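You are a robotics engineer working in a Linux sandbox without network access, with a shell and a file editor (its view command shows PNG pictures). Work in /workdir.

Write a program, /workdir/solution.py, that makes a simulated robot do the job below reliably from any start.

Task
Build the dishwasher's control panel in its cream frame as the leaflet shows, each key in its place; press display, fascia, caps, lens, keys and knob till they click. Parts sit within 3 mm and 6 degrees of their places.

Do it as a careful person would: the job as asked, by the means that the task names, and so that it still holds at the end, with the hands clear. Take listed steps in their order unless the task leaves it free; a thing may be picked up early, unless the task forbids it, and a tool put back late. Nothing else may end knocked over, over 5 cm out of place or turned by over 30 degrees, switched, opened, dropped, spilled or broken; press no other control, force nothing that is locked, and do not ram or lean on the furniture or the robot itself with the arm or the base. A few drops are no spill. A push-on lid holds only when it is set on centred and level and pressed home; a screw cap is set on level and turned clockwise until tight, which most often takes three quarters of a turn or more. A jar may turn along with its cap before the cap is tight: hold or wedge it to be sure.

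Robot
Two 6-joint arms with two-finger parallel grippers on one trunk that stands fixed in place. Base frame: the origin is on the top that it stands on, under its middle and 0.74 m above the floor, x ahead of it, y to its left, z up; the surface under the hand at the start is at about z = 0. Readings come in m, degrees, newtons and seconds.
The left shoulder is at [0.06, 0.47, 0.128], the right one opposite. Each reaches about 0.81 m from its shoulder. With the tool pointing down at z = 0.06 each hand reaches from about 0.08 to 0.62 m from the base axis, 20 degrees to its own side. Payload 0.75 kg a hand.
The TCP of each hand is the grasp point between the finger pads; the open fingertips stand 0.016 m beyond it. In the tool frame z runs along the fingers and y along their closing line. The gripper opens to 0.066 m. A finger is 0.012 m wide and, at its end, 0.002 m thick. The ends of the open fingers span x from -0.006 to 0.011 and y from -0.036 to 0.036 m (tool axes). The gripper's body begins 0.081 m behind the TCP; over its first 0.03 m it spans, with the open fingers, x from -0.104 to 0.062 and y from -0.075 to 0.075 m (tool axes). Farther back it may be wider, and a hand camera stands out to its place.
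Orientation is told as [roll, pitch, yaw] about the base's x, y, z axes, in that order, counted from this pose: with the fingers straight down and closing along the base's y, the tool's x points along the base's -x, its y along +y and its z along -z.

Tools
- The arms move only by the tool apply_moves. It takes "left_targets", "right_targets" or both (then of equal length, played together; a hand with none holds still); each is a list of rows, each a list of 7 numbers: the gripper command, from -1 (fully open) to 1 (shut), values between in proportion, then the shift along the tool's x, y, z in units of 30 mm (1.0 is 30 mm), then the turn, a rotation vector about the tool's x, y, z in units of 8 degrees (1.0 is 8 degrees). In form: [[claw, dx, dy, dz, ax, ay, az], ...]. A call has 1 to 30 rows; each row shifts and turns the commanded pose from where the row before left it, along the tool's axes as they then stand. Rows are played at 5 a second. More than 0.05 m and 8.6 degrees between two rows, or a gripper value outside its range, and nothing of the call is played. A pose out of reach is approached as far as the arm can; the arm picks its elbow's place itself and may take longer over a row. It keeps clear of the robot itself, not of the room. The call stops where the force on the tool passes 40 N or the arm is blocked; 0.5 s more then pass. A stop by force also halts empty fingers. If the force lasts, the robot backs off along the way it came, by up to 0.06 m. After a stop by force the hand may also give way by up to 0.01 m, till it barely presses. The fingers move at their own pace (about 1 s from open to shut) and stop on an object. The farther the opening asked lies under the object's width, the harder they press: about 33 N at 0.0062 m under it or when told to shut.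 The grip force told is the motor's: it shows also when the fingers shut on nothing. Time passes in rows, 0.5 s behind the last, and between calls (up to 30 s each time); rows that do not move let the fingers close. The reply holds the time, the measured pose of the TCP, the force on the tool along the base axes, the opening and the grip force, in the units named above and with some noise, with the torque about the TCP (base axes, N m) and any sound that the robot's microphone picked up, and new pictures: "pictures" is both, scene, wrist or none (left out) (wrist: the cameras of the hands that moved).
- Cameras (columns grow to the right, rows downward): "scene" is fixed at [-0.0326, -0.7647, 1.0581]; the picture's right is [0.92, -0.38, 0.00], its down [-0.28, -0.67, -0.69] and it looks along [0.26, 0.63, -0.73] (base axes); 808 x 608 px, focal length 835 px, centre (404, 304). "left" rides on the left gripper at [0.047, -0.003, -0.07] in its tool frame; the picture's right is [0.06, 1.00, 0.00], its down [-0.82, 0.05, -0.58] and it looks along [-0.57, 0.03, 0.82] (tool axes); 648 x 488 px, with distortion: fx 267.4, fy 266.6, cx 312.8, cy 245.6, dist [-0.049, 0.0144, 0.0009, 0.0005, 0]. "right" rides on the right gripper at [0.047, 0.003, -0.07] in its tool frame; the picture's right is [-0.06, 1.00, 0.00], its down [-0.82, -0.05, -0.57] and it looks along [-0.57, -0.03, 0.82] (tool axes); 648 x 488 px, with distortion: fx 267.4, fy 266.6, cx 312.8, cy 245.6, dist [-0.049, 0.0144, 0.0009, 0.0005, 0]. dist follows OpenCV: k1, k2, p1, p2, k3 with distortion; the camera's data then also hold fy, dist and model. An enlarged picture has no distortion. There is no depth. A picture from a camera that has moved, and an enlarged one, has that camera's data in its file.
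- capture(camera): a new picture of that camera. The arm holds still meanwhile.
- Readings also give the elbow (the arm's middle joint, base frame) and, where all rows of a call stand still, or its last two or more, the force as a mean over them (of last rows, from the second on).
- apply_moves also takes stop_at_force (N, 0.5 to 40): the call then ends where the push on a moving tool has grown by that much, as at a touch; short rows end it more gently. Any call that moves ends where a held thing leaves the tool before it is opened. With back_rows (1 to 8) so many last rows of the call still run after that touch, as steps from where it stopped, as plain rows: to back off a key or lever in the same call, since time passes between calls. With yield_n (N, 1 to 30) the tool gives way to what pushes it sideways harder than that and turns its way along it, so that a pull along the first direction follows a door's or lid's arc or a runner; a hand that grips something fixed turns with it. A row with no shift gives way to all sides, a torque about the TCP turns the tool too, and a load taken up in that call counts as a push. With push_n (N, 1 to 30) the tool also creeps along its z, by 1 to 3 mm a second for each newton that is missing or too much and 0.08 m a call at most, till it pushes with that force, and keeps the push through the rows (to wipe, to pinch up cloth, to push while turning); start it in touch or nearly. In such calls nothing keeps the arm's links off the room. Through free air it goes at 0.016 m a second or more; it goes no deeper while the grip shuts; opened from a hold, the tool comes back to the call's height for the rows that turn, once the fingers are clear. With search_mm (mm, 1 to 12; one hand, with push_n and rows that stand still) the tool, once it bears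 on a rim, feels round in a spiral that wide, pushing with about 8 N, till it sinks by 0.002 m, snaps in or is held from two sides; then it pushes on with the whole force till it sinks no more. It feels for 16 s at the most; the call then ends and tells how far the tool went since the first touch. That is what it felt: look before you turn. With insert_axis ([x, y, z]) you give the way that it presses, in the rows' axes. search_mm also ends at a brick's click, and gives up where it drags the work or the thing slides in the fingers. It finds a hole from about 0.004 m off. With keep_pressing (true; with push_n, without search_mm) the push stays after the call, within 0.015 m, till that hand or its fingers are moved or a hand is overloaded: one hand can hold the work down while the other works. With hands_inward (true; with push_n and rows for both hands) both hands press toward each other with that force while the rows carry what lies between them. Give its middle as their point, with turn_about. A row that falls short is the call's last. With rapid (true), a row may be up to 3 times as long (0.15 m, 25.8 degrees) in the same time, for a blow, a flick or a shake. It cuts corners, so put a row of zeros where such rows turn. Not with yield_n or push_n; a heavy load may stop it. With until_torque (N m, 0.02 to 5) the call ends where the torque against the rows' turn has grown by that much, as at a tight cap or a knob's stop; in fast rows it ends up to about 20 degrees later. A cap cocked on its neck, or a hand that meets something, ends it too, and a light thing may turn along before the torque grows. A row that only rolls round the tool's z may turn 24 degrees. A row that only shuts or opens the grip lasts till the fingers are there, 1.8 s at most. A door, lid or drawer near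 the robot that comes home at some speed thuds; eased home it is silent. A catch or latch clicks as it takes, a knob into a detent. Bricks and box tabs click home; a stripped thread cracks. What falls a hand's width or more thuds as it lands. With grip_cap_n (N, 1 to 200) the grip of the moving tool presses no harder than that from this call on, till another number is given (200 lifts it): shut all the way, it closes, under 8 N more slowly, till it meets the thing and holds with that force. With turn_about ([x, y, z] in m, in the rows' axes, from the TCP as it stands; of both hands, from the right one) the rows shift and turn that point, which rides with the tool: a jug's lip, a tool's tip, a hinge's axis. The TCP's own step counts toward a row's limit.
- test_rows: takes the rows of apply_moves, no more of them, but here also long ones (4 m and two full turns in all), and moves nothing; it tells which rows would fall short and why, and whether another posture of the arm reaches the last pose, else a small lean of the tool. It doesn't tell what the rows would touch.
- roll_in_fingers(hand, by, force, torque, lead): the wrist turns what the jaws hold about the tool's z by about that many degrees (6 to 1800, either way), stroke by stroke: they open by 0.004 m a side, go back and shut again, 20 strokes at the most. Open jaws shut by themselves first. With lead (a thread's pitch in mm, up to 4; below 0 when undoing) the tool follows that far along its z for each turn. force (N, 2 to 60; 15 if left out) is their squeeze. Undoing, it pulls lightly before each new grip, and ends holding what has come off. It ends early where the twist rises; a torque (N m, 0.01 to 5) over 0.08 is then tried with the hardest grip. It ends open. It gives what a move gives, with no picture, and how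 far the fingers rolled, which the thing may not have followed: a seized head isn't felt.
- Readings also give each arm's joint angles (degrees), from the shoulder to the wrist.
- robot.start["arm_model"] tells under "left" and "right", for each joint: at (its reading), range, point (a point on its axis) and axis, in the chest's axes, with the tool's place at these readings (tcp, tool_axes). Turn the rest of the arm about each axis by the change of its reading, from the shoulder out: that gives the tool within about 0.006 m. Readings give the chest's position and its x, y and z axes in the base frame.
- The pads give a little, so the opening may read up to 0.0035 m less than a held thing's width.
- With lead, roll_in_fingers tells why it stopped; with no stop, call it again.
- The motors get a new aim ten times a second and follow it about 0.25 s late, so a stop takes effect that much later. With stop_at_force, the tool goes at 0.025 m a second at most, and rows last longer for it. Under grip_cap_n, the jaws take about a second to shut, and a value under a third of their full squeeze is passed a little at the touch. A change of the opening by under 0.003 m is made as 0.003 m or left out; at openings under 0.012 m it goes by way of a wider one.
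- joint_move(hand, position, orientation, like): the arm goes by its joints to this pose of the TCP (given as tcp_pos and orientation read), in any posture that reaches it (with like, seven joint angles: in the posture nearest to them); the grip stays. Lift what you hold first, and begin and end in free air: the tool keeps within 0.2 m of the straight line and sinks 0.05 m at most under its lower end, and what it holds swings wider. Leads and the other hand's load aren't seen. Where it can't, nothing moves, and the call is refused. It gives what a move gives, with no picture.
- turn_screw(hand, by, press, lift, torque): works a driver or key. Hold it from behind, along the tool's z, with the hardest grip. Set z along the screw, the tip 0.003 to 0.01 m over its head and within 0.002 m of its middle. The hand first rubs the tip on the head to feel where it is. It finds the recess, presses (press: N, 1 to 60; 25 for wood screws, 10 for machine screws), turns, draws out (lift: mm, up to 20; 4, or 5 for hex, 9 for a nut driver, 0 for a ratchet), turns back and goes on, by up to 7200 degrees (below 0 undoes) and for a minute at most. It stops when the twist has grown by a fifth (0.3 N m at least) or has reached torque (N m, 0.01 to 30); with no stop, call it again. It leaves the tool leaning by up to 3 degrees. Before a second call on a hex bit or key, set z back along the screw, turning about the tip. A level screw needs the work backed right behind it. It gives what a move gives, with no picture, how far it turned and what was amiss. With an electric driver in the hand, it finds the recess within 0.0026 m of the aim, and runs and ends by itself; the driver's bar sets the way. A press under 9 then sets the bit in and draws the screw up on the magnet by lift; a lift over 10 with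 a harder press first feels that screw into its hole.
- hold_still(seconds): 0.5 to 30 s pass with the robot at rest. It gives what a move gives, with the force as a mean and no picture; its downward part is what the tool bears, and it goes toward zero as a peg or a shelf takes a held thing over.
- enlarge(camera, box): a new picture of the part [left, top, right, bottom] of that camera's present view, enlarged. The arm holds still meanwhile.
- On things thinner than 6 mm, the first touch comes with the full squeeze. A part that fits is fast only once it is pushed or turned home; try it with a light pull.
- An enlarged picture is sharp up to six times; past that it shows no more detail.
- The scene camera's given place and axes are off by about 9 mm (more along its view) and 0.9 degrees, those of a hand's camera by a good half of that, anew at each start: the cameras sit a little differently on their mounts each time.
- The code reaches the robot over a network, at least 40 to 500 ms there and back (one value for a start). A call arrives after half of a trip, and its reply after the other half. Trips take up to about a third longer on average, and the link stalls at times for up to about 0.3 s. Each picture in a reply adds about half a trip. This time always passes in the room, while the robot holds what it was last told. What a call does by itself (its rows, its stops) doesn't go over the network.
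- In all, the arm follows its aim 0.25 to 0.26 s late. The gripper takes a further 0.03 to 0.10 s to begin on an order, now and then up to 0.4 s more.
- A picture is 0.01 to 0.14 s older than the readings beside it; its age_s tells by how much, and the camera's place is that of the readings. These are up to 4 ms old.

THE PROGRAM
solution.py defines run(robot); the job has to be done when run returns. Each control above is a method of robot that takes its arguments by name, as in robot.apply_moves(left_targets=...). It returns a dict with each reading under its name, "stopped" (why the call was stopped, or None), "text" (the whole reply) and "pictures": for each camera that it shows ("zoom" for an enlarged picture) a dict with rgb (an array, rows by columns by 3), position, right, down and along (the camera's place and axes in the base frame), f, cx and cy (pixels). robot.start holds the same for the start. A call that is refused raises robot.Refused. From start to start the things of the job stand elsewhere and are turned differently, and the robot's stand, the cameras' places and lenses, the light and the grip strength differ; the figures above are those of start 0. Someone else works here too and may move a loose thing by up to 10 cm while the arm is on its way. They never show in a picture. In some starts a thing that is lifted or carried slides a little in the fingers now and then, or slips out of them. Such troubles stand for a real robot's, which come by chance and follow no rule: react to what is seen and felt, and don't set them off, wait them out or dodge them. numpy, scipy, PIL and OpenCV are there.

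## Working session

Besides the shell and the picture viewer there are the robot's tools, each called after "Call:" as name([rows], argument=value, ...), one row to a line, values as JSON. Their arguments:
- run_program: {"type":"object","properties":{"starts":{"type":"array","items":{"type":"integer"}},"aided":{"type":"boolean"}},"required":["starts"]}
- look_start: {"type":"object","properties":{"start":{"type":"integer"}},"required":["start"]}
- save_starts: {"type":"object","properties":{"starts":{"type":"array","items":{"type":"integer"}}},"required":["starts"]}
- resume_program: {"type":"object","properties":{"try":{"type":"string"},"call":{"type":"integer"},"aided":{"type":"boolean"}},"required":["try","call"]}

Start 0 reads:
clock: 0.0
left_tcp_pos: [0.3225, 0.1426, 0.2338]
left_orientation: [0.7, 0.6, -0.3]
left_force: [1.0, 0.3, 1.2]
left_ft_torque: [0.0, -0.02, 0.01]
left_opening: 0.066
left_gripper_force: 0.1
left_joint angles: [51.3, 12.7, 0.0, 72.4, 0.1, 95.8, 50.9]
left_elbow: [0.1381, 0.3729, 0.408]
right_tcp_pos: [0.3208, -0.1469, 0.2341]
right_orientation: [-0.7, 0.5, 0.3]
right_force: [-0.8, 0.1, 0.1]
right_ft_torque: [0.03, 0.01, 0.0]
right_opening: 0.066
right_gripper_force: 0.1
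right_joint angles: [51.1, 11.7, 0.0, 73.7, 0.0, 95.5, 50.8]
right_elbow: [0.135, -0.3767, 0.4099]
chest position: [-0.0002, -0.0001, 0.1281]
chest axes: [[1.0, 0.0, 0.0], [0.0, 1.0, 0.0], [0.0, 0.0, 1.0]]
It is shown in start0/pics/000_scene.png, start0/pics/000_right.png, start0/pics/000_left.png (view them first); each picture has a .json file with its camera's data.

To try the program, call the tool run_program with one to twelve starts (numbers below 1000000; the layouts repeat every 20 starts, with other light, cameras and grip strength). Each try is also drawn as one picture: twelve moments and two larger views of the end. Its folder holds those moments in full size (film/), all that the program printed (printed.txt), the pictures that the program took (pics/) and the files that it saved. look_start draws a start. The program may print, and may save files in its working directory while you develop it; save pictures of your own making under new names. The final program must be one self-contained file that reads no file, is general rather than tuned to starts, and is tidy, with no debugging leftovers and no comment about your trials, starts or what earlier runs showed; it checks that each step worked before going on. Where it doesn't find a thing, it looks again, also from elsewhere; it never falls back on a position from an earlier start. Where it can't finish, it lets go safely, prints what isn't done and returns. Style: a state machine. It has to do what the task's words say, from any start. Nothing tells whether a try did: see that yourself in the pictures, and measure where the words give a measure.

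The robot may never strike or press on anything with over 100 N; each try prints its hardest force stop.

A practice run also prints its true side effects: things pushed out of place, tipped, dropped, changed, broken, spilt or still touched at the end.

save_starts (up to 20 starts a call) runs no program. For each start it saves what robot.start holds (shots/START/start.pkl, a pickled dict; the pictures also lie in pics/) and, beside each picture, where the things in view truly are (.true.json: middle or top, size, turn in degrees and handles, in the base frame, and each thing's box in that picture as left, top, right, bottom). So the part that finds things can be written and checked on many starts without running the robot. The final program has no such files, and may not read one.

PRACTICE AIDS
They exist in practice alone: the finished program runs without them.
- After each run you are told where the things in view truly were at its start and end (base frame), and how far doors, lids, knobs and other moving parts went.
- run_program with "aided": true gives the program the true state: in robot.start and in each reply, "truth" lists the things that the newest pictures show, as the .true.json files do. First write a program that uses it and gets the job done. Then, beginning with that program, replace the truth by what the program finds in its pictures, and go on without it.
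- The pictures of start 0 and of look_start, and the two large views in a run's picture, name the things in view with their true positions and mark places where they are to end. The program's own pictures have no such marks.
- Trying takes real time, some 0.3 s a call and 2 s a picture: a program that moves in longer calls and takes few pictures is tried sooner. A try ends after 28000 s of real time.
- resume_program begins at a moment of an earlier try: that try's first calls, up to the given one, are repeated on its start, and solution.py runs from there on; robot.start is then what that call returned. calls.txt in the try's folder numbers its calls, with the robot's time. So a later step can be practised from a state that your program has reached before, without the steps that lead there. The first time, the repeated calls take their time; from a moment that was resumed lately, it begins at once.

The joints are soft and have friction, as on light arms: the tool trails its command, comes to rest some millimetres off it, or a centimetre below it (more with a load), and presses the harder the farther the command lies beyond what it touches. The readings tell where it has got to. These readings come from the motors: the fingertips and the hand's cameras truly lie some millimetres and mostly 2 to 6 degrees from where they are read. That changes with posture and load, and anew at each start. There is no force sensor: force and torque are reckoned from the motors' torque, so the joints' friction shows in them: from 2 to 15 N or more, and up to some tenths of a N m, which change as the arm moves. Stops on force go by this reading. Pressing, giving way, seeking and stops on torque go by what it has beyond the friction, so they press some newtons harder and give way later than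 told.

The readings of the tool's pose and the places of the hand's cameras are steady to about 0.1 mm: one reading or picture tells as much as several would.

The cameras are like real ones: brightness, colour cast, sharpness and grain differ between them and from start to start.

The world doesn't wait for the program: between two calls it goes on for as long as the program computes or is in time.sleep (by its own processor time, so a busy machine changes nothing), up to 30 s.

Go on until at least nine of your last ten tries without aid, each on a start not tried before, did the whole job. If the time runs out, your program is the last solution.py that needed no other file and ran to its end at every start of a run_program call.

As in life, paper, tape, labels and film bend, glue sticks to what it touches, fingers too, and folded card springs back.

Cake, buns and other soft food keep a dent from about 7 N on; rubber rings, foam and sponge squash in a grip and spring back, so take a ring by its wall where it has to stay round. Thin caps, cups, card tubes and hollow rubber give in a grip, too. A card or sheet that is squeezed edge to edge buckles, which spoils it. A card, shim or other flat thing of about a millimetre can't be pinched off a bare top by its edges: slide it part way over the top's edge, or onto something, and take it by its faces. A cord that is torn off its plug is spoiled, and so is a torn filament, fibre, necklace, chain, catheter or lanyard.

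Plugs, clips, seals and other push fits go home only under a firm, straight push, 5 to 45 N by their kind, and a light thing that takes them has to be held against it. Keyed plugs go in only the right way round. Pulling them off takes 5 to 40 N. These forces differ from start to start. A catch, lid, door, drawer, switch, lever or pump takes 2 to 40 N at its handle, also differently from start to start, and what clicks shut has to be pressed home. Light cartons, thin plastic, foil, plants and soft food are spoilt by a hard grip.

```bash
cd /workdir; ls -laR . | head -50; cat start0/pics/*.json; nproc; free -g; python3 -V
```

```text
.:
total 16
drwxr-xr-x  4 agent agent 4096 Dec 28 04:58 .
drwxr-xr-x 22 root  root  4096 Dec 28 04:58 ..
drwxr-xr-x  2 agent agent 4096 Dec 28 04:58 pics
drwxr-xr-x  3 agent agent 4096 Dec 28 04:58 start0

./pics:
total 8
drwxr-xr-x 2 agent agent 4096 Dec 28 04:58 .
drwxr-xr-x 4 agent agent 4096 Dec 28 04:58 ..

./start0:
total 12
drwxr-xr-x 3 agent agent 4096 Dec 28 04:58 .
drwxr-xr-x 4 agent agent 4096 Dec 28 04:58 ..
drwxr-xr-x 2 agent agent 4096 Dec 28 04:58 pics

./start0/pics:
total 1600
drwxr-xr-x 2 agent agent   4096 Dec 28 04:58 .
drwxr-xr-x 3 agent agent   4096 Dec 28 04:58 ..
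-rw-r--r-- 1 agent agent    275 Jan  1  1970 000_left.json
-rw-r--r-- 1 agent agent 476190 Jan  1  1970 000_left.png
-rw-r--r-- 1 agent agent    278 Jan  1  1970 000_right.json
-rw-r--r-- 1 agent agent 424545 Jan  1  1970 000_right.png
-rw-r--r-- 1 agent agent    199 Jan  1  1970 000_scene.json
-rw-r--r-- 1 agent agent 711984 Jan  1  1970 000_scene.png
{"position": [0.2757, 0.1386, 0.3052], "right": [-0.0547, 0.9984, 0.0117], "down": [0.8225, 0.0384, 0.5675], "along": [0.5661, 0.0407, -0.8233], "f": 267.4, "cx": 312.8, "cy": 245.6, "fy": 266.6, "dist": [-0.049, 0.0144, 0.0009, 0.0005, 0], "model": "radial", "age_s": 0.022}{"position": [0.2743, -0.1427, 0.3046], "right": [0.0547, 0.9984, -0.0127], "down": [0.8223, -0.0379, 0.5678], "along": [0.5664, -0.0415, -0.8231], "f": 267.4, "cx": 312.8, "cy": 245.6, "fy": 266.6, "dist": [-0.049, 0.0144, 0.0009, 0.0005, 0], "model": "radial", "age_s": 0.032}{"position": [-0.0326, -0.7647, 1.0581], "right": [0.923, -0.3849, 0.0], "down": [-0.2797, -0.6706, -0.6871], "along": [0.2645, 0.6341, -0.7266], "f": 835.2, "cx": 404.0, "cy": 304.0, "age_s": 0.038}2
               total        used        free      shared  buff/cache   available
Mem:               3           0           3           0           0           3
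Swap:              0           0           0
Python 3.13.15
```

View /workdir/start0/pics/000_scene.png

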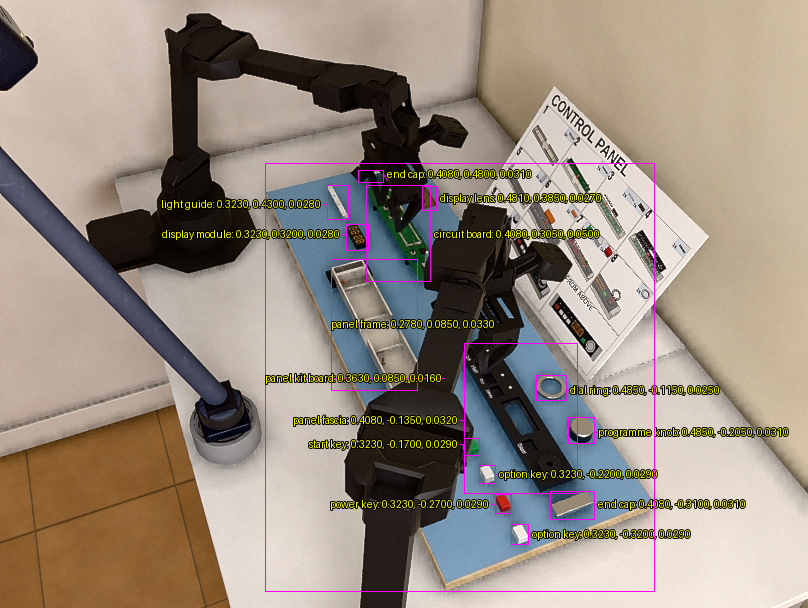

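View /workdir/start0/pics/000_right.png

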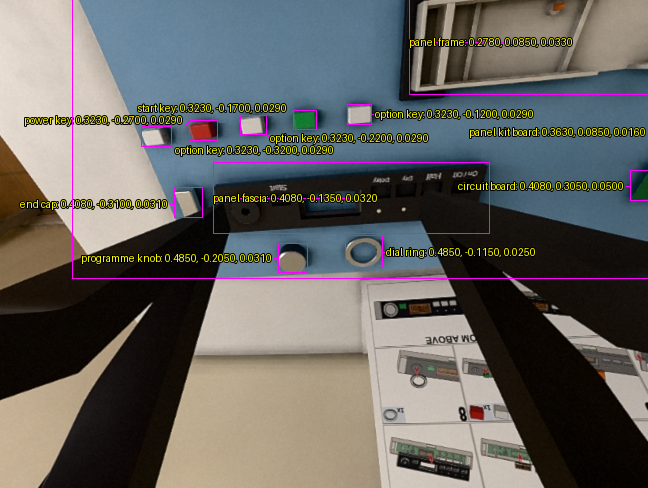

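View /workdir/start0/pics/000_left.png

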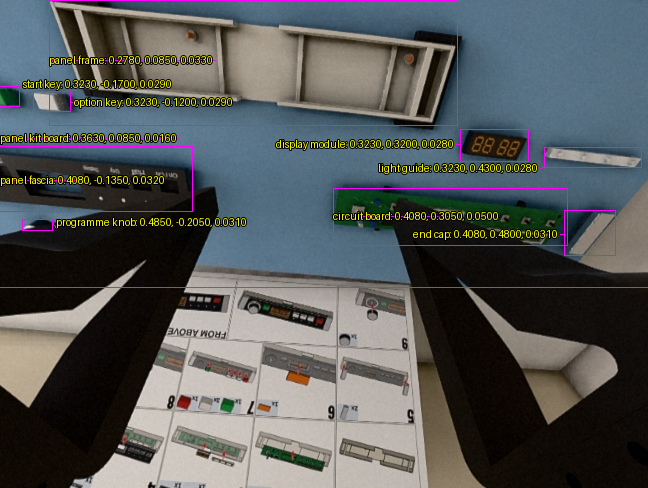

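Call:
save_starts(starts=[0,1,2,3,4,5,6,7,8,9,10,11,12,13,14,15,16,17,18,19])

```text
shots/0: start.pkl, pics/000_scene.true.json, pics/000_right.true.json, pics/000_left.true.json
shots/1: start.pkl, pics/000_scene.true.json, pics/000_right.true.json, pics/000_left.true.json
shots/2: start.pkl, pics/000_scene.true.json, pics/000_right.true.json, pics/000_left.true.json
shots/3: start.pkl, pics/000_scene.true.json, pics/000_right.true.json, pics/000_left.true.json
shots/4: start.pkl, pics/000_scene.true.json, pics/000_right.true.json, pics/000_left.true.json
shots/5: start.pkl, pics/000_scene.true.json, pics/000_right.true.json, pics/000_left.true.json
shots/6: start.pkl, pics/000_scene.true.json, pics/000_right.true.json, pics/000_left.true.json
shots/7: start.pkl, pics/000_scene.true.json, pics/000_right.true.json, pics/000_left.true.json
shots/8: start.pkl, pics/000_scene.true.json, pics/000_right.true.json, pics/000_left.true.json
shots/9: start.pkl, pics/000_scene.true.json, pics/000_right.true.json, pics/000_left.true.json
shots/10: start.pkl, pics/000_scene.true.json, pics/000_right.true.json, pics/000_left.true.json
shots/11: start.pkl, pics/000_scene.true.json, pics/000_right.true.json, pics/000_left.true.json
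shots/12: start.pkl, pics/000_scene.true.json, pics/000_right.true.json, pics/000_left.true.json
shots/13: start.pkl, pics/000_scene.true.json, pics/000_right.true.json, pics/000_left.true.json
shots/14: start.pkl, pics/000_scene.true.json, pics/000_right.true.json, pics/000_left.true.json
shots/15: start.pkl, pics/000_scene.true.json, pics/000_right.true.json, pics/000_left.true.json
shots/16: start.pkl, pics/000_scene.true.json, pics/000_right.true.json, pics/000_left.true.json
shots/17: start.pkl, pics/000_scene.true.json, pics/000_right.true.json, pics/000_left.true.json
shots/18: start.pkl, pics/000_scene.true.json, pics/000_right.true.json, pics/000_left.true.json
shots/19: start.pkl, pics/000_scene.true.json, pics/000_right.true.json, pics/000_left.true.json
```

Call:
look_start(start=1)

```text
clock: 0.0
left_tcp_pos: [0.3277, 0.1311, 0.2653]
left_orientation: [0.8, 0.5, -0.2]
left_force: [0.0, -0.2, -0.3]
left_ft_torque: [0.0, 0.0, 0.04]
left_opening: 0.0661
left_gripper_force: 0.2
left_joint angles: [51.7, 16.5, 0.0, 60.7, 0.0, 103.7, 51.4]
left_elbow: [0.1479, 0.358, 0.3989]
right_tcp_pos: [0.3178, -0.1544, 0.2335]
right_orientation: [-0.8, 0.4, 0.2]
right_force: [-0.1, -0.1, -0.6]
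right_ft_torque: [-0.03, 0.0, -0.02]
right_opening: 0.0661
right_gripper_force: 0.1
right_joint angles: [50.8, 10.2, 0.0, 76.0, -0.2, 94.9, 50.6]
right_elbow: [0.1301, -0.3839, 0.4131]
chest position: [0.0002, -0.0, 0.128]
chest axes: [[1.0, 0.0, 0.0], [0.0, 1.0, 0.0], [0.0, 0.0, 1.0]]
pictures: runs/002_start1/pics/000_scene.png, runs/002_start1/pics/000_right.png, runs/002_start1/pics/000_left.png
```

```bash
cd /workdir; ls -R shots/0 runs; python3 -c "
import json
for c in ['scene']:
    d=json.load(open('shots/0/pics/000_%s.true.json'%c))
    for t in (d if isinstance(d,list) else d.items()): print(t)
"; python3 -c "
import pickle
d=pickle.load(open('shots/0/start.pkl','rb'))
for k,v in d.items():
    if k=='pictures':
        for c,p in v.items(): print(c,{a:(b if a!='rgb' else b.shape) for a,b in p.items()})
    else: print(k,repr(v))
"
```

```text
runs:
002_start1

runs/002_start1:
pics

runs/002_start1/pics:
000_left.json
000_left.png
000_right.json
000_right.png
000_scene.json
000_scene.png

shots/0:
pics
start.pkl

shots/0/pics:
000_left.json
000_left.png
000_left.true.json
000_right.json
000_right.png
000_right.true.json
000_scene.json
000_scene.png
000_scene.true.json
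('time_s', 0.0)
('things', [{'name': 'circuit board', 'centre': [0.408, 0.305, 0.05], 'size': [0.27, 0.046, 0.04], 'yaw': -90.0, 'tilt': 0, 'foot_top_z': [0.03, 0.07], 'box': [366, 185, 430, 281]}, {'name': 'light guide', 'centre': [0.323, 0.43, 0.028], 'size': [0.096, 0.009, 0.012], 'yaw': -90.0, 'tilt': 0, 'foot_top_z': [0.022, 0.034], 'box': [327, 185, 348, 219]}, {'name': 'dial ring', 'centre': [0.485, -0.115, 0.025], 'size': [0.046, 0.046, 0.006], 'yaw': -90.0, 'tilt': 0, 'foot_top_z': [0.022, 0.028], 'box': [536, 375, 566, 400]}, {'name': 'display module', 'centre': [0.323, 0.32, 0.028], 'size': [0.056, 0.022, 0.011], 'yaw': -90.0, 'tilt': 0, 'foot_top_z': [0.022, 0.033], 'box': [346, 224, 368, 250]}, {'name': 'panel fascia', 'centre': [0.408, -0.135, 0.032], 'size': [0.279, 0.058, 0.02], 'yaw': -90.0, 'tilt': 0, 'foot_top_z': [0.022, 0.042], 'box': [464, 343, 577, 493]}, {'name': 'end cap', 'centre': [0.408, 0.48, 0.031], 'size': [0.02, 0.058, 0.017], 'yaw': -90.0, 'tilt': 0, 'foot_top_z': [0.022, 0.039], 'box': [358, 170, 383, 182]}, {'name': 'end cap', 'centre': [0.408, -0.31, 0.031], 'size': [0.02, 0.058, 0.017], 'yaw': -90.0, 'tilt': 0, 'foot_top_z': [0.022, 0.039], 'box': [550, 491, 594, 519]}, {'name': 'display lens', 'centre': [0.481, 0.385, 0.027], 'size': [0.066, 0.03, 0.009], 'yaw': -90.0, 'tilt': 0, 'foot_top_z': [0.022, 0.031], 'box': [422, 186, 436, 210]}, {'name': 'power key', 'centre': [0.323, -0.27, 0.029], 'size': [0.02, 0.014, 0.014], 'yaw': -90.0, 'tilt': 0, 'foot_top_z': [0.022, 0.036], 'box': [495, 494, 511, 513]}, {'name': 'option key', 'centre': [0.323, -0.12, 0.029], 'size': [0.02, 0.014, 0.014], 'yaw': -90.0, 'tilt': 0, 'foot_top_z': [0.022, 0.036]}, {'name': 'option key', 'centre': [0.323, -0.22, 0.029], 'size': [0.02, 0.014, 0.014], 'yaw':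 -90.0, 'tilt': 0, 'foot_top_z': [0.022, 0.036], 'box': [479, 465, 495, 483]}, {'name': 'option key', 'centre': [0.323, -0.32, 0.029], 'size': [0.02, 0.014, 0.014], 'yaw': -90.0, 'tilt': 0, 'foot_top_z': [0.022, 0.036], 'box': [511, 524, 528, 544]}, {'name': 'start key', 'centre': [0.323, -0.17, 0.029], 'size': [0.02, 0.014, 0.014], 'yaw': -90.0, 'tilt': 0, 'foot_top_z': [0.022, 0.036], 'box': [464, 438, 479, 455]}, {'name': 'programme knob', 'centre': [0.485, -0.205, 0.031], 'size': [0.036, 0.036, 0.018], 'yaw': -90.0, 'tilt': 0, 'foot_top_z': [0.022, 0.04], 'box': [568, 417, 594, 443]}, {'name': 'panel frame', 'centre': [0.278, 0.085, 0.033], 'size': [0.32, 0.058, 0.022], 'yaw': -90.0, 'tilt': 0, 'foot_top_z': [0.022, 0.044], 'box': [331, 259, 417, 390]}, {'name': 'panel kit board', 'centre': [0.363, 0.085, 0.016], 'size': [0.86, 0.32, 0.031], 'yaw': -90.0, 'tilt': 0, 'foot_top_z': [0.0, 0.031], 'box': [265, 163, 654, 591]}])
stopped None
text 'clock: 0.0\nleft_tcp_pos: [0.3225, 0.1426, 0.2338]\nleft_orientation: [0.7, 0.6, -0.3]\nleft_force: [1.0, 0.3, 1.2]\nleft_ft_torque: [0.0, -0.02, 0.01]\nleft_opening: 0.066\nleft_gripper_force: 0.1\nleft_joint angles: [51.3, 12.7, 0.0, 72.4, 0.1, 95.8, 50.9]\nleft_elbow: [0.1381, 0.3729, 0.408]\nright_tcp_pos: [0.3208, -0.1469, 0.2341]\nright_orientation: [-0.7, 0.5, 0.3]\nright_force: [-0.8, 0.1, 0.1]\nright_ft_torque: [0.03, 0.01, 0.0]\nright_opening: 0.066\nright_gripper_force: 0.1\nright_joint angles: [51.1, 11.7, 0.0, 73.7, 0.0, 95.5, 50.8]\nright_elbow: [0.135, -0.3767, 0.4099]\nchest position: [-0.0002, -0.0001, 0.1281]\nchest axes: [[1.0, 0.0, 0.0], [0.0, 1.0, 0.0], [0.0, 0.0, 1.0]]'
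clock 0.0
left_tcp_pos [0.3225, 0.1426, 0.2338]
left_orientation [0.7, 0.6, -0.3]
left_force [1.0, 0.3, 1.2]
left_ft_torque [0.0, -0.02, 0.01]
left_opening 0.066
left_gripper_force 0.1
left_joint angles [51.3, 12.7, 0.0, 72.4, 0.1, 95.8, 50.9]
left_elbow [0.1381, 0.3729, 0.408]
right_tcp_pos [0.3208, -0.1469, 0.2341]
right_orientation [-0.7, 0.5, 0.3]
right_force [-0.8, 0.1, 0.1]
right_ft_torque [0.03, 0.01, 0.0]
right_opening 0.066
right_gripper_force 0.1
right_joint angles [51.1, 11.7, 0.0, 73.7, 0.0, 95.5, 50.8]
right_elbow [0.135, -0.3767, 0.4099]
chest position [-0.0002, -0.0001, 0.1281]
chest axes [[1.0, 0.0, 0.0], [0.0, 1.0, 0.0], [0.0, 0.0, 1.0]]
scene {'position': array([-0.0326, -0.7647,  1.0581]), 'right': array([ 0.923 , -0.3849,  0.    ]), 'down': array([-0.2797, -0.6706, -0.6871]), 'along': array([ 0.2645,  0.6341, -0.7266]), 'f': 835.2, 'cx': 404.0, 'cy': 304.0, 'age_s': 0.038, 'rgb': (608, 808, 3)}
right {'position': array([ 0.2743, -0.1427,  0.3046]), 'right': array([ 0.0547,  0.9984, -0.0127]), 'down': array([ 0.8223, -0.0379,  0.5678]), 'along': array([ 0.5664, -0.0415, -0.8231]), 'f': 267.4, 'cx': 312.8, 'cy': 245.6, 'fy': 266.6, 'dist': array([-0.049 ,  0.0144,  0.0009,  0.0005,  0.    ]), 'model': 'radial', 'age_s': 0.032, 'rgb': (488, 648, 3)}
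left {'position': array([0.2757, 0.1386, 0.3052]), 'right': array([-0.0547,  0.9984,  0.0117]), 'down': array([0.8225, 0.0384, 0.5675]), 'along': array([ 0.5661,  0.0407, -0.8233]), 'f': 267.4, 'cx': 312.8, 'cy': 245.6, 'fy': 266.6, 'dist': array([-0.049 ,  0.0144,  0.0009,  0.0005,  0.    ]), 'model': 'radial', 'age_s': 0.022, 'rgb': (488, 648, 3)}
arm_model {'left': {'at': [51.26, 12.66, 0.0, 72.41, 0.06, 95.83, 50.92], 'range': [[-175.0, 175.0], [-104.0, 70.0], [0.0, 0.0], [2.0, 178.0], [-175.0, 175.0], [-105.0, 126.0], [-175.0, 175.0]], 'point': [[0.06, 0.47, -0.048], [0.06, 0.47, 0.0], [0.06, 0.47, 0.0], [0.1375, 0.3734, 0.2797], [0.2622, 0.218, 0.2969], [0.3245, 0.1403, 0.3055], [0.3234, 0.1415, 0.2008]], 'axis': [[0.0, 0.0, -1.0], [0.78, 0.6258, 0.0], [0.0, 0.0, 0.0], [0.78, 0.6258, 0.0], [-0.6235, 0.7771, -0.086], [0.7801, 0.6257, -0.0011], [0.0107, -0.0115, 0.9999]], 'slides': [False, False, False, False, False, False, False], 'tcp': [0.3225, 0.1426, 0.1058], 'tool_axes': [[-0.9999, 0.0051, 0.0099], [0.0052, 0.9999, 0.0115], [-0.0099, 0.0115, -0.9999]]}, 'right': {'at': [51.08, 11.72, 0.0, 73.71, 0.03, 95.48, 50.75], 'range': [[-175.0, 175.0], [-104.0, 70.0], [0.0, 0.0], [2.0, 178.0], [-175.0, 175.0], [-105.0, 126.0], [-175.0, 175.0]], 'point': [[0.06, -0.47, -0.048], [0.06, -0.47, 0.0], [0.06, -0.47, 0.0], [0.1349, -0.3772, 0.2817], [0.2602, -0.2221, 0.2976], [0.3228, -0.1446, 0.3056], [0.3217, -0.1458, 0.2009]], 'axis': [[0.0, 0.0, 1.0], [-0.778, 0.6283, 0.0], [0.0, 0.0, 0.0], [-0.778, 0.6283, 0.0], [0.6263, 0.7755, 0.0797], [-0.778, 0.6283, 0.0005], [-0.0103, -0.012, -0.9999]], 'slides': [False, False, False, False, False, False, False], 'tcp': [0.3208, -0.147, 0.1059], 'tool_axes': [[-0.9999, -0.0048, 0.0096], [-0.005, 0.9999, -0.012], [-0.0095, -0.012, -0.9999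]]}}
```

View /workdir/runs/002_start1/pics/000_scene.png

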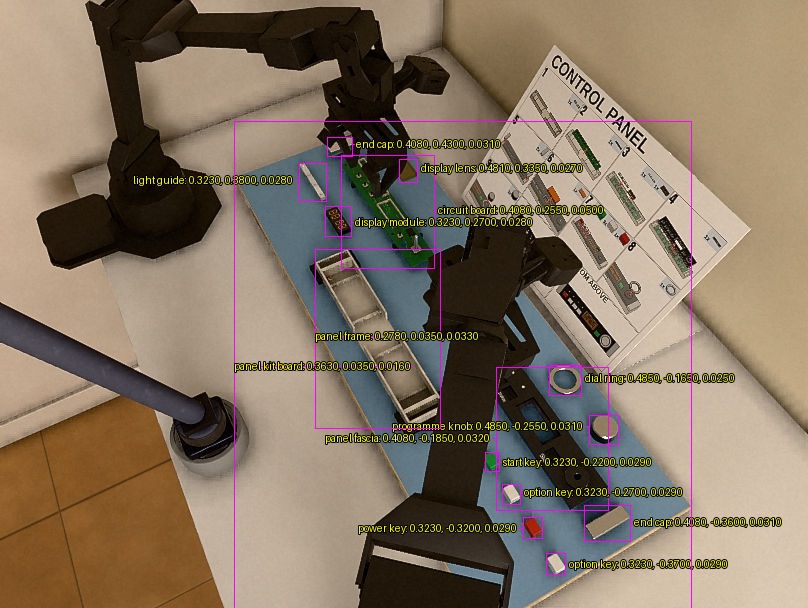

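```bash
cd /workdir; cat > tab.py <<'E'
import json,pickle
for s in range(20):
    T={}
    for c in ['scene','left','right']:
        d=json.load(open('shots/%d/pics/000_%s.true.json'%(s,c)))
        for t in d['things']:
            T[(t['name'],tuple(t['centre']))]=t
    fr=[t for t in T.values() if t['name']=='panel frame'][0]
    st=pickle.load(open('shots/%d/start.pkl'%s,'rb'))
    print(s,'frame',fr['centre'],fr['yaw'],fr['size'],st['left_tcp_pos'],st['right_tcp_pos'],st['chest position'],st['arm_model']['left']['point'][1], st['pictures']['scene']['position'],st['pictures']['scene']['f'],st['pictures']['left']['f'])
    print('    ',' '.join('%s(%d,%d,%g)'%(t['name'].replace(' ','_')[:10],round(1000*(t['centre'][0]-fr['centre'][0])),round(1000*(t['centre'][1]-fr['centre'][1])),t['yaw']) for t in sorted(T.values(),key=lambda t:(t['name'],t['centre'][1]))))
E
python3 tab.py
```

```text
0 frame [0.278, 0.085, 0.033] -90.0 [0.32, 0.058, 0.022] [0.3225, 0.1426, 0.2338] [0.3208, -0.1469, 0.2341] [-0.0002, -0.0001, 0.1281] [0.06, 0.47, 0.0] [-0.0326 -0.7647  1.0581] 835.2 267.4
     circuit_bo(130,220,-90) dial_ring(207,-200,-90) display_le(203,300,-90) display_mo(45,235,-90) end_cap(130,-395,-90) end_cap(130,395,-90) light_guid(45,345,-90) option_key(45,-405,-90) option_key(45,-305,-90) option_key(45,-205,-90) panel_fasc(130,-220,-90) panel_fram(0,0,-90) panel_kit_(85,0,-90) power_key(45,-355,-90) programme_(207,-290,-90) start_key(45,-255,-90)
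1 frame [0.278, 0.035, 0.033] -90.0 [0.32, 0.058, 0.022] [0.3277, 0.1311, 0.2653] [0.3178, -0.1544, 0.2335] [0.0002, -0.0, 0.128] [0.06, 0.47, 0.0] [ 0.0734 -0.4764  0.9086] 672.5 267.4
     circuit_bo(130,220,-90) dial_ring(207,-200,-90) display_le(203,300,-90) display_mo(45,235,-90) end_cap(130,-395,-90) end_cap(130,395,-90) light_guid(45,345,-90) option_key(45,-405,-90) option_key(45,-305,-90) option_key(45,-205,-90) panel_fasc(130,-220,-90) panel_fram(0,0,-90) panel_kit_(85,0,-90) power_key(45,-355,-90) programme_(207,-290,-90) start_key(45,-255,-90)
2 frame [0.278, -0.015, 0.033] -90.0 [0.32, 0.058, 0.022] [0.2876, 0.0189, 0.2329] [0.3569, -0.2146, 0.2336] [0.0001, -0.0, 0.1282] [0.06, 0.47, 0.0] [ 0.0374 -0.8647  0.3728] 816.7 267.4
     circuit_bo(130,220,-90) dial_ring(207,-200,-90) display_le(203,300,-90) display_mo(45,235,-90) end_cap(130,-395,-90) end_cap(130,395,-90) light_guid(45,345,-90) option_key(45,-405,-90) option_key(45,-305,-90) option_key(45,-205,-90) panel_fasc(130,-220,-90) panel_fram(0,0,-90) panel_kit_(85,0,-90) power_key(45,-355,-90) programme_(207,-290,-90) start_key(45,-255,-90)
3 frame [0.278, 0.035, 0.033] -90.0 [0.32, 0.058, 0.022] [0.3438, 0.0785, 0.2327] [0.2971, -0.1916, 0.2974] [0.0001, 0.0002, 0.128] [0.06, 0.47, 0.0] [ 0.0928 -0.826   0.3736] 788.6 267.4
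     circuit_bo(130,220,-90) dial_ring(207,-200,-90) display_le(203,300,-90) display_mo(45,235,-90) end_cap(130,-395,-90) end_cap(130,395,-90) light_guid(45,345,-90) option_key(45,-405,-90) option_key(45,-305,-90) option_key(45,-205,-90) panel_fasc(130,-220,-90) panel_fram(0,0,-90) panel_kit_(85,0,-90) power_key(45,-355,-90) programme_(207,-290,-90) start_key(45,-255,-90)
4 frame [0.278, 0.035, 0.033] -90.0 [0.32, 0.058, 0.022] [0.3329, 0.1148, 0.2327] [0.3062, -0.175, 0.2744] [-0.0001, 0.0, 0.128] [0.06, 0.47, 0.0] [-0.0739 -0.7486  0.4501] 809.2 267.4
     circuit_bo(130,220,-90) dial_ring(207,-200,-90) display_mo(45,235,-90) end_cap(130,-395,-90) end_cap(130,395,-90) light_guid(45,345,-90) option_key(45,-405,-90) option_key(45,-305,-90) option_key(45,-205,-90) panel_fasc(130,-220,-90) panel_fram(0,0,-90) panel_kit_(85,0,-90) panel_leaf(367,-23,-92) power_key(45,-355,-90) programme_(207,-290,-90) start_key(45,-255,-90)
5 frame [0.278, 0.085, 0.033] -90.0 [0.32, 0.058, 0.022] [0.3258, 0.1347, 0.2336] [0.2684, -0.1062, 0.287] [0.0001, -0.0001, 0.1279] [0.06, 0.47, 0.0] [-0.3423 -0.525   0.4081] 835.2 267.4
     circuit_bo(130,220,-90) dial_ring(207,-200,-90) display_le(203,300,-90) display_mo(45,235,-90) end_cap(130,-395,-90) end_cap(130,395,-90) light_guid(45,345,-90) option_key(45,-405,-90) option_key(45,-305,-90) option_key(45,-205,-90) panel_fasc(130,-220,-90) panel_fram(0,0,-90) panel_kit_(85,0,-90) power_key(45,-355,-90) programme_(207,-290,-90) start_key(45,-255,-90)
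6 frame [0.278, 0.035, 0.033] -90.0 [0.32, 0.058, 0.022] [0.3409, 0.0899, 0.2331] [0.3039, -0.1799, 0.299] [0.0001, 0.0, 0.1281] [0.06, 0.47, 0.0] [ 0.0669 -0.5445  0.8517] 737.4 267.4
     circuit_bo(130,220,-90) dial_ring(207,-200,-90) display_le(203,300,-90) display_mo(45,235,-90) end_cap(130,-395,-90) end_cap(130,395,-90) light_guid(45,345,-90) option_key(45,-405,-90) option_key(45,-305,-90) option_key(45,-205,-90) panel_fasc(130,-220,-90) panel_fram(0,0,-90) panel_kit_(85,0,-90) power_key(45,-355,-90) programme_(207,-290,-90) start_key(45,-255,-90)
7 frame [0.278, 0.085, 0.033] -90.0 [0.32, 0.058, 0.022] [0.3165, 0.1553, 0.2335] [0.3236, -0.1394, 0.2335] [-0.0001, 0.0001, 0.128] [0.06, 0.47, 0.0] [0.1014 0.2601 1.0577] 591.4 267.4
     circuit_bo(130,220,-90) dial_ring(207,-200,-90) display_le(203,300,-90) display_mo(45,235,-90) end_cap(130,-395,-90) end_cap(130,395,-90) light_guid(45,345,-90) option_key(45,-405,-90) option_key(45,-305,-90) option_key(45,-205,-90) panel_fasc(130,-220,-90) panel_fram(0,0,-90) panel_kit_(85,0,-90) power_key(45,-355,-90) programme_(207,-290,-90) start_key(45,-255,-90)
8 frame [0.278, 0.085, 0.033] -90.0 [0.32, 0.058, 0.022] [0.3249, 0.1375, 0.2331] [0.3255, -0.136, 0.233] [0.0002, -0.0, 0.128] [0.06, 0.47, 0.0] [0.0324 0.5474 0.9243] 703.1 267.4
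     circuit_bo(130,220,-90) dial_ring(207,-200,-90) display_le(203,300,-90) display_mo(45,235,-90) end_cap(130,-395,-90) end_cap(130,395,-90) light_guid(45,345,-90) option_key(45,-405,-90) option_key(45,-305,-90) option_key(45,-205,-90) panel_fasc(130,-220,-90) panel_fram(0,0,-90) panel_kit_(85,0,-90) power_key(45,-355,-90) programme_(207,-290,-90) start_key(45,-255,-90)
9 frame [0.278, 0.035, 0.033] -90.0 [0.32, 0.058, 0.022] [0.3433, 0.0775, 0.2325] [0.3137, -0.16, 0.2337] [-0.0, 0.0001, 0.1279] [0.06, 0.47, 0.0] [-0.1149 -0.971   0.822 ] 835.2 267.4
     circuit_bo(130,220,-90) dial_ring(207,-200,-90) display_le(203,300,-90) display_mo(45,235,-90) end_cap(130,-395,-90) end_cap(130,395,-90) light_guid(45,345,-90) option_key(45,-405,-90) option_key(45,-305,-90) option_key(45,-205,-90) panel_fasc(130,-220,-90) panel_fram(0,0,-90) panel_kit_(85,0,-90) power_key(45,-355,-90) programme_(207,-290,-90) start_key(45,-255,-90)
10 frame [0.278, -0.015, 0.033] -90.0 [0.32, 0.058, 0.022] [0.3474, 0.0629, 0.2318] [0.3622, -0.2725, 0.2586] [-0.0001, -0.0001, 0.1279] [0.06, 0.47, 0.0] [ 0.1159 -0.8598  0.4557] 750.0 267.4
     circuit_bo(130,220,-90) dial_ring(207,-200,-90) display_le(203,300,-90) display_mo(45,235,-90) end_cap(130,-395,-90) end_cap(130,395,-90) light_guid(45,345,-90) option_key(45,-405,-90) option_key(45,-305,-90) option_key(45,-205,-90) panel_fasc(130,-220,-90) panel_fram(0,0,-90) panel_kit_(85,0,-90) power_key(45,-355,-90) programme_(207,-290,-90) start_key(45,-255,-90)
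11 frame [0.278, -0.015, 0.033] -90.0 [0.32, 0.058, 0.022] [0.3477, 0.0578, 0.2321] [0.2758, -0.2212, 0.311] [-0.0001, 0.0001, 0.1278] [0.06, 0.47, 0.0] [-0.0945 -0.9638  0.9149] 835.2 267.4
     circuit_bo(130,220,-90) dial_ring(207,-200,-90) display_mo(45,235,-90) end_cap(130,-395,-90) end_cap(130,395,-90) light_guid(45,345,-90) option_key(45,-405,-90) option_key(45,-305,-90) option_key(45,-205,-90) panel_fasc(130,-220,-90) panel_fram(0,0,-90) panel_kit_(85,0,-90) panel_leaf(370,24,-91) power_key(45,-355,-90) programme_(207,-290,-90) start_key(45,-255,-90)
12 frame [0.278, 0.035, 0.033] -90.0 [0.32, 0.058, 0.022] [0.3324, 0.1162, 0.2329] [0.2951, -0.1946, 0.3037] [0.0001, 0.0, 0.1281] [0.06, 0.47, 0.0] [ 0.1171 -0.8371  0.3434] 798.0 267.4
     circuit_bo(130,220,-90) dial_ring(207,-200,-90) display_le(203,300,-90) display_mo(45,235,-90) end_cap(130,-395,-90) end_cap(130,395,-90) light_guid(45,345,-90) option_key(45,-405,-90) option_key(45,-305,-90) option_key(45,-205,-90) panel_fasc(130,-220,-90) panel_fram(0,0,-90) panel_kit_(85,0,-90) power_key(45,-355,-90) programme_(207,-290,-90) start_key(45,-255,-90)
13 frame [0.278, 0.035, 0.033] -90.0 [0.32, 0.058, 0.022] [0.2781, 0.0765, 0.2823] [0.3084, -0.1717, 0.2345] [0.0, -0.0002, 0.128] [0.06, 0.47, 0.0] [-0.0137 -0.775   0.4479] 833.7 267.4
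     circuit_bo(130,220,-90) dial_ring(207,-200,-90) display_le(203,300,-90) display_mo(45,235,-90) end_cap(130,-395,-90) end_cap(130,395,-90) light_guid(45,345,-90) option_key(45,-405,-90) option_key(45,-305,-90) option_key(45,-205,-90) panel_fasc(130,-220,-90) panel_fram(0,0,-90) panel_kit_(85,0,-90) power_key(45,-355,-90) programme_(207,-290,-90) start_key(45,-255,-90)
14 frame [0.278, 0.035, 0.033] -90.0 [0.32, 0.058, 0.022] [0.2805, 0.0657, 0.2681] [0.3488, -0.2298, 0.257] [-0.0001, 0.0002, 0.128] [0.06, 0.47, 0.0] [-0.1683 -0.8983  0.8936] 835.2 267.4
     circuit_bo(130,220,-90) dial_ring(207,-200,-90) display_le(203,300,-90) display_mo(45,235,-90) end_cap(130,-395,-90) end_cap(130,395,-90) light_guid(45,345,-90) option_key(45,-405,-90) option_key(45,-305,-90) option_key(45,-205,-90) panel_fasc(130,-220,-90) panel_fram(0,0,-90) panel_kit_(85,0,-90) power_key(45,-355,-90) programme_(207,-290,-90) start_key(45,-255,-90)
15 frame [0.278, -0.015, 0.033] -90.0 [0.32, 0.058, 0.022] [0.3426, 0.0847, 0.2323] [0.3982, -0.3162, 0.2339] [0.0001, 0.0001, 0.1279] [0.06, 0.47, 0.0] [-0.0739 -1.1848  0.4455] 835.2 267.4
     circuit_bo(130,220,-90) dial_ring(207,-200,-90) display_le(203,300,-90) display_mo(45,235,-90) end_cap(130,-395,-90) end_cap(130,395,-90) light_guid(45,345,-90) option_key(45,-405,-90) option_key(45,-305,-90) option_key(45,-205,-90) panel_fasc(130,-220,-90) panel_fram(0,0,-90) panel_kit_(85,0,-90) power_key(45,-355,-90) programme_(207,-290,-90) start_key(45,-255,-90)
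16 frame [0.278, 0.035, 0.033] -90.0 [0.32, 0.058, 0.022] [0.2693, 0.1038, 0.2826] [0.3203, -0.1466, 0.2336] [0.0001, 0.0001, 0.1279] [0.06, 0.47, 0.0] [-0.2062 -1.0436  0.6033] 835.2 267.4
     circuit_bo(130,220,-90) dial_ring(207,-200,-90) display_mo(45,235,-90) end_cap(130,-395,-90) end_cap(130,395,-90) light_guid(45,345,-90) option_key(45,-405,-90) option_key(45,-305,-90) option_key(45,-205,-90) panel_fasc(130,-220,-90) panel_fram(0,0,-90) panel_kit_(85,0,-90) panel_leaf(358,23,-90) power_key(45,-355,-90) programme_(207,-290,-90) start_key(45,-255,-90)
17 frame [0.278, 0.035, 0.033] -90.0 [0.32, 0.058, 0.022] [0.3348, 0.11, 0.2328] [0.3134, -0.1623, 0.2337] [-0.0002, 0.0, 0.128] [0.06, 0.47, 0.0] [-0.0582 -0.889   0.9714] 835.2 267.4
     circuit_bo(130,220,-90) dial_ring(207,-200,-90) display_mo(45,235,-90) end_cap(130,-395,-90) end_cap(130,395,-90) light_guid(45,345,-90) option_key(45,-405,-90) option_key(45,-305,-90) option_key(45,-205,-90) panel_fasc(130,-220,-90) panel_fram(0,0,-90) panel_kit_(85,0,-90) panel_leaf(360,0,-90) power_key(45,-355,-90) programme_(207,-290,-90) start_key(45,-255,-90)
18 frame [0.278, 0.035, 0.033] -90.0 [0.32, 0.058, 0.022] [0.2691, 0.1054, 0.2859] [0.3064, -0.1745, 0.2343] [0.0, 0.0001, 0.128] [0.06, 0.47, 0.0] [ 0.1155 -0.8133  0.4548] 835.2 267.4
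     circuit_bo(130,220,-90) dial_ring(207,-200,-90) display_le(203,300,-90) display_mo(45,235,-90) end_cap(130,-395,-90) end_cap(130,395,-90) light_guid(45,345,-90) option_key(45,-405,-90) option_key(45,-305,-90) option_key(45,-205,-90) panel_fasc(130,-220,-90) panel_fram(0,0,-90) panel_kit_(85,0,-90) power_key(45,-355,-90) programme_(207,-290,-90) start_key(45,-255,-90)
19 frame [0.278, 0.035, 0.033] -90.0 [0.32, 0.058, 0.022] [0.3318, 0.1191, 0.2334] [0.2942, -0.1954, 0.2695] [-0.0, 0.0001, 0.1281] [0.06, 0.47, 0.0] [-0.2696 -1.0589  0.4495] 835.2 267.4
     circuit_bo(130,220,-90) dial_ring(207,-200,-90) display_mo(45,235,-90) end_cap(130,-395,-90) end_cap(130,395,-90) light_guid(45,345,-90) option_key(45,-405,-90) option_key(45,-305,-90) option_key(45,-205,-90) panel_fasc(130,-220,-90) panel_fram(0,0,-90) panel_kit_(85,0,-90) panel_leaf(360,0,-90) power_key(45,-355,-90) programme_(207,-290,-90) start_key(45,-255,-90)
```

```bash
cd /workdir; cat > mont.py <<'E'
import sys
from PIL import Image
def mont(files,out,cols,w=None):
    ims=[Image.open(f).convert('RGB') for f in files]
    if w: ims=[i.resize((w,int(i.height*w/i.width)),Image.LANCZOS) for i in ims]
    W=max(i.width for i in ims);H=max(i.height for i in ims)
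    rows=(len(ims)+cols-1)//cols
    M=Image.new('RGB',(W*cols,H*rows))
    for k,i in enumerate(ims): M.paste(i,((k%cols)*W,(k//cols)*H))
    M.save(out)
if __name__=='__main__':
    mont(sys.argv[4:],sys.argv[1],int(sys.argv[2]),int(sys.argv[3]) or None)
E
mkdir -p v; python3 mont.py v/m.png 5 400 $(for i in $(seq 0 19); do echo shots/$i/pics/000_scene.png; done)
```

```text
(no output)
```

View /workdir/v/m.png

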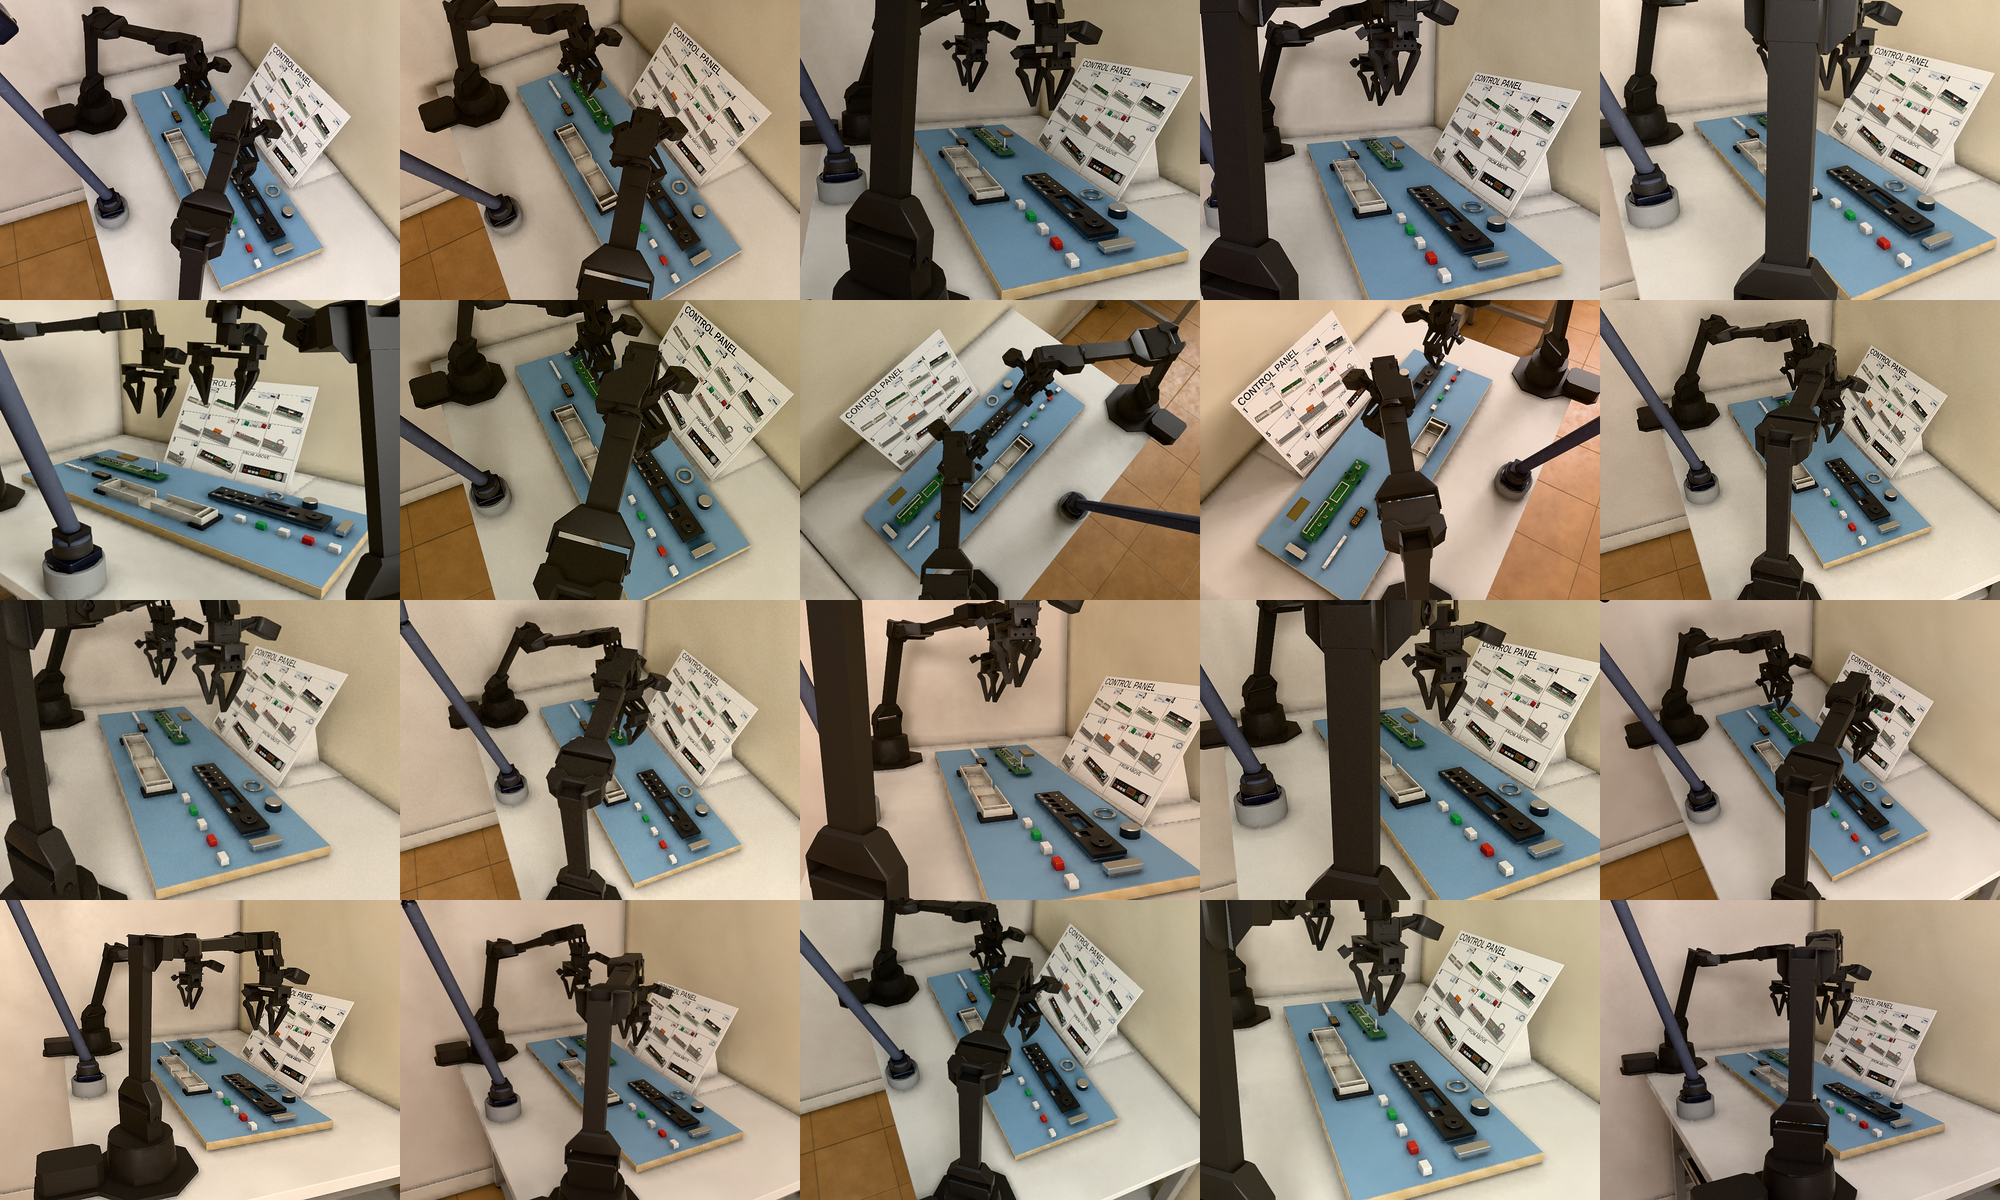

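```bash
cd /workdir; cat > solution.py <<'E'
import numpy as np, pickle
from PIL import Image
from scipy.spatial.transform import Rotation as Rot
R0=np.diag([-1.,1,-1])
def run(robot):
    print(robot.start['truth'])
    r=robot.enlarge(camera='scene',box=[440,80,720,380])
    print(r['text']); print(r.keys())
    print({k:v for k,v in r['pictures']['zoom'].items() if k!='rgb'}, r['pictures']['zoom']['rgb'].shape)
    for box in ([180,270,440,488],[200,270,330,380],[300,270,430,380],[40,0,260,140],[240,0,470,140]):
        r=robot.enlarge(camera='left',box=box)
        print({k:v for k,v in r['pictures']['zoom'].items() if k!='rgb'}, r['pictures']['zoom']['rgb'].shape)
        print(r['text'])
    r=robot.apply_moves(left_targets=[[-1,0,1,0,0,0,0]]*8,right_targets=[[-1,0,-1,0,0,0,0]]*8,pictures='both')
    print(r['text'])
    for k,v in r.items():
        if k not in('pictures','text'): print(k,v)
    r=robot.enlarge(camera='scene',box=[490,80,720,250])
    r=robot.enlarge(camera='scene',box=[440,200,670,380])
E
```

```text
(no output)
```

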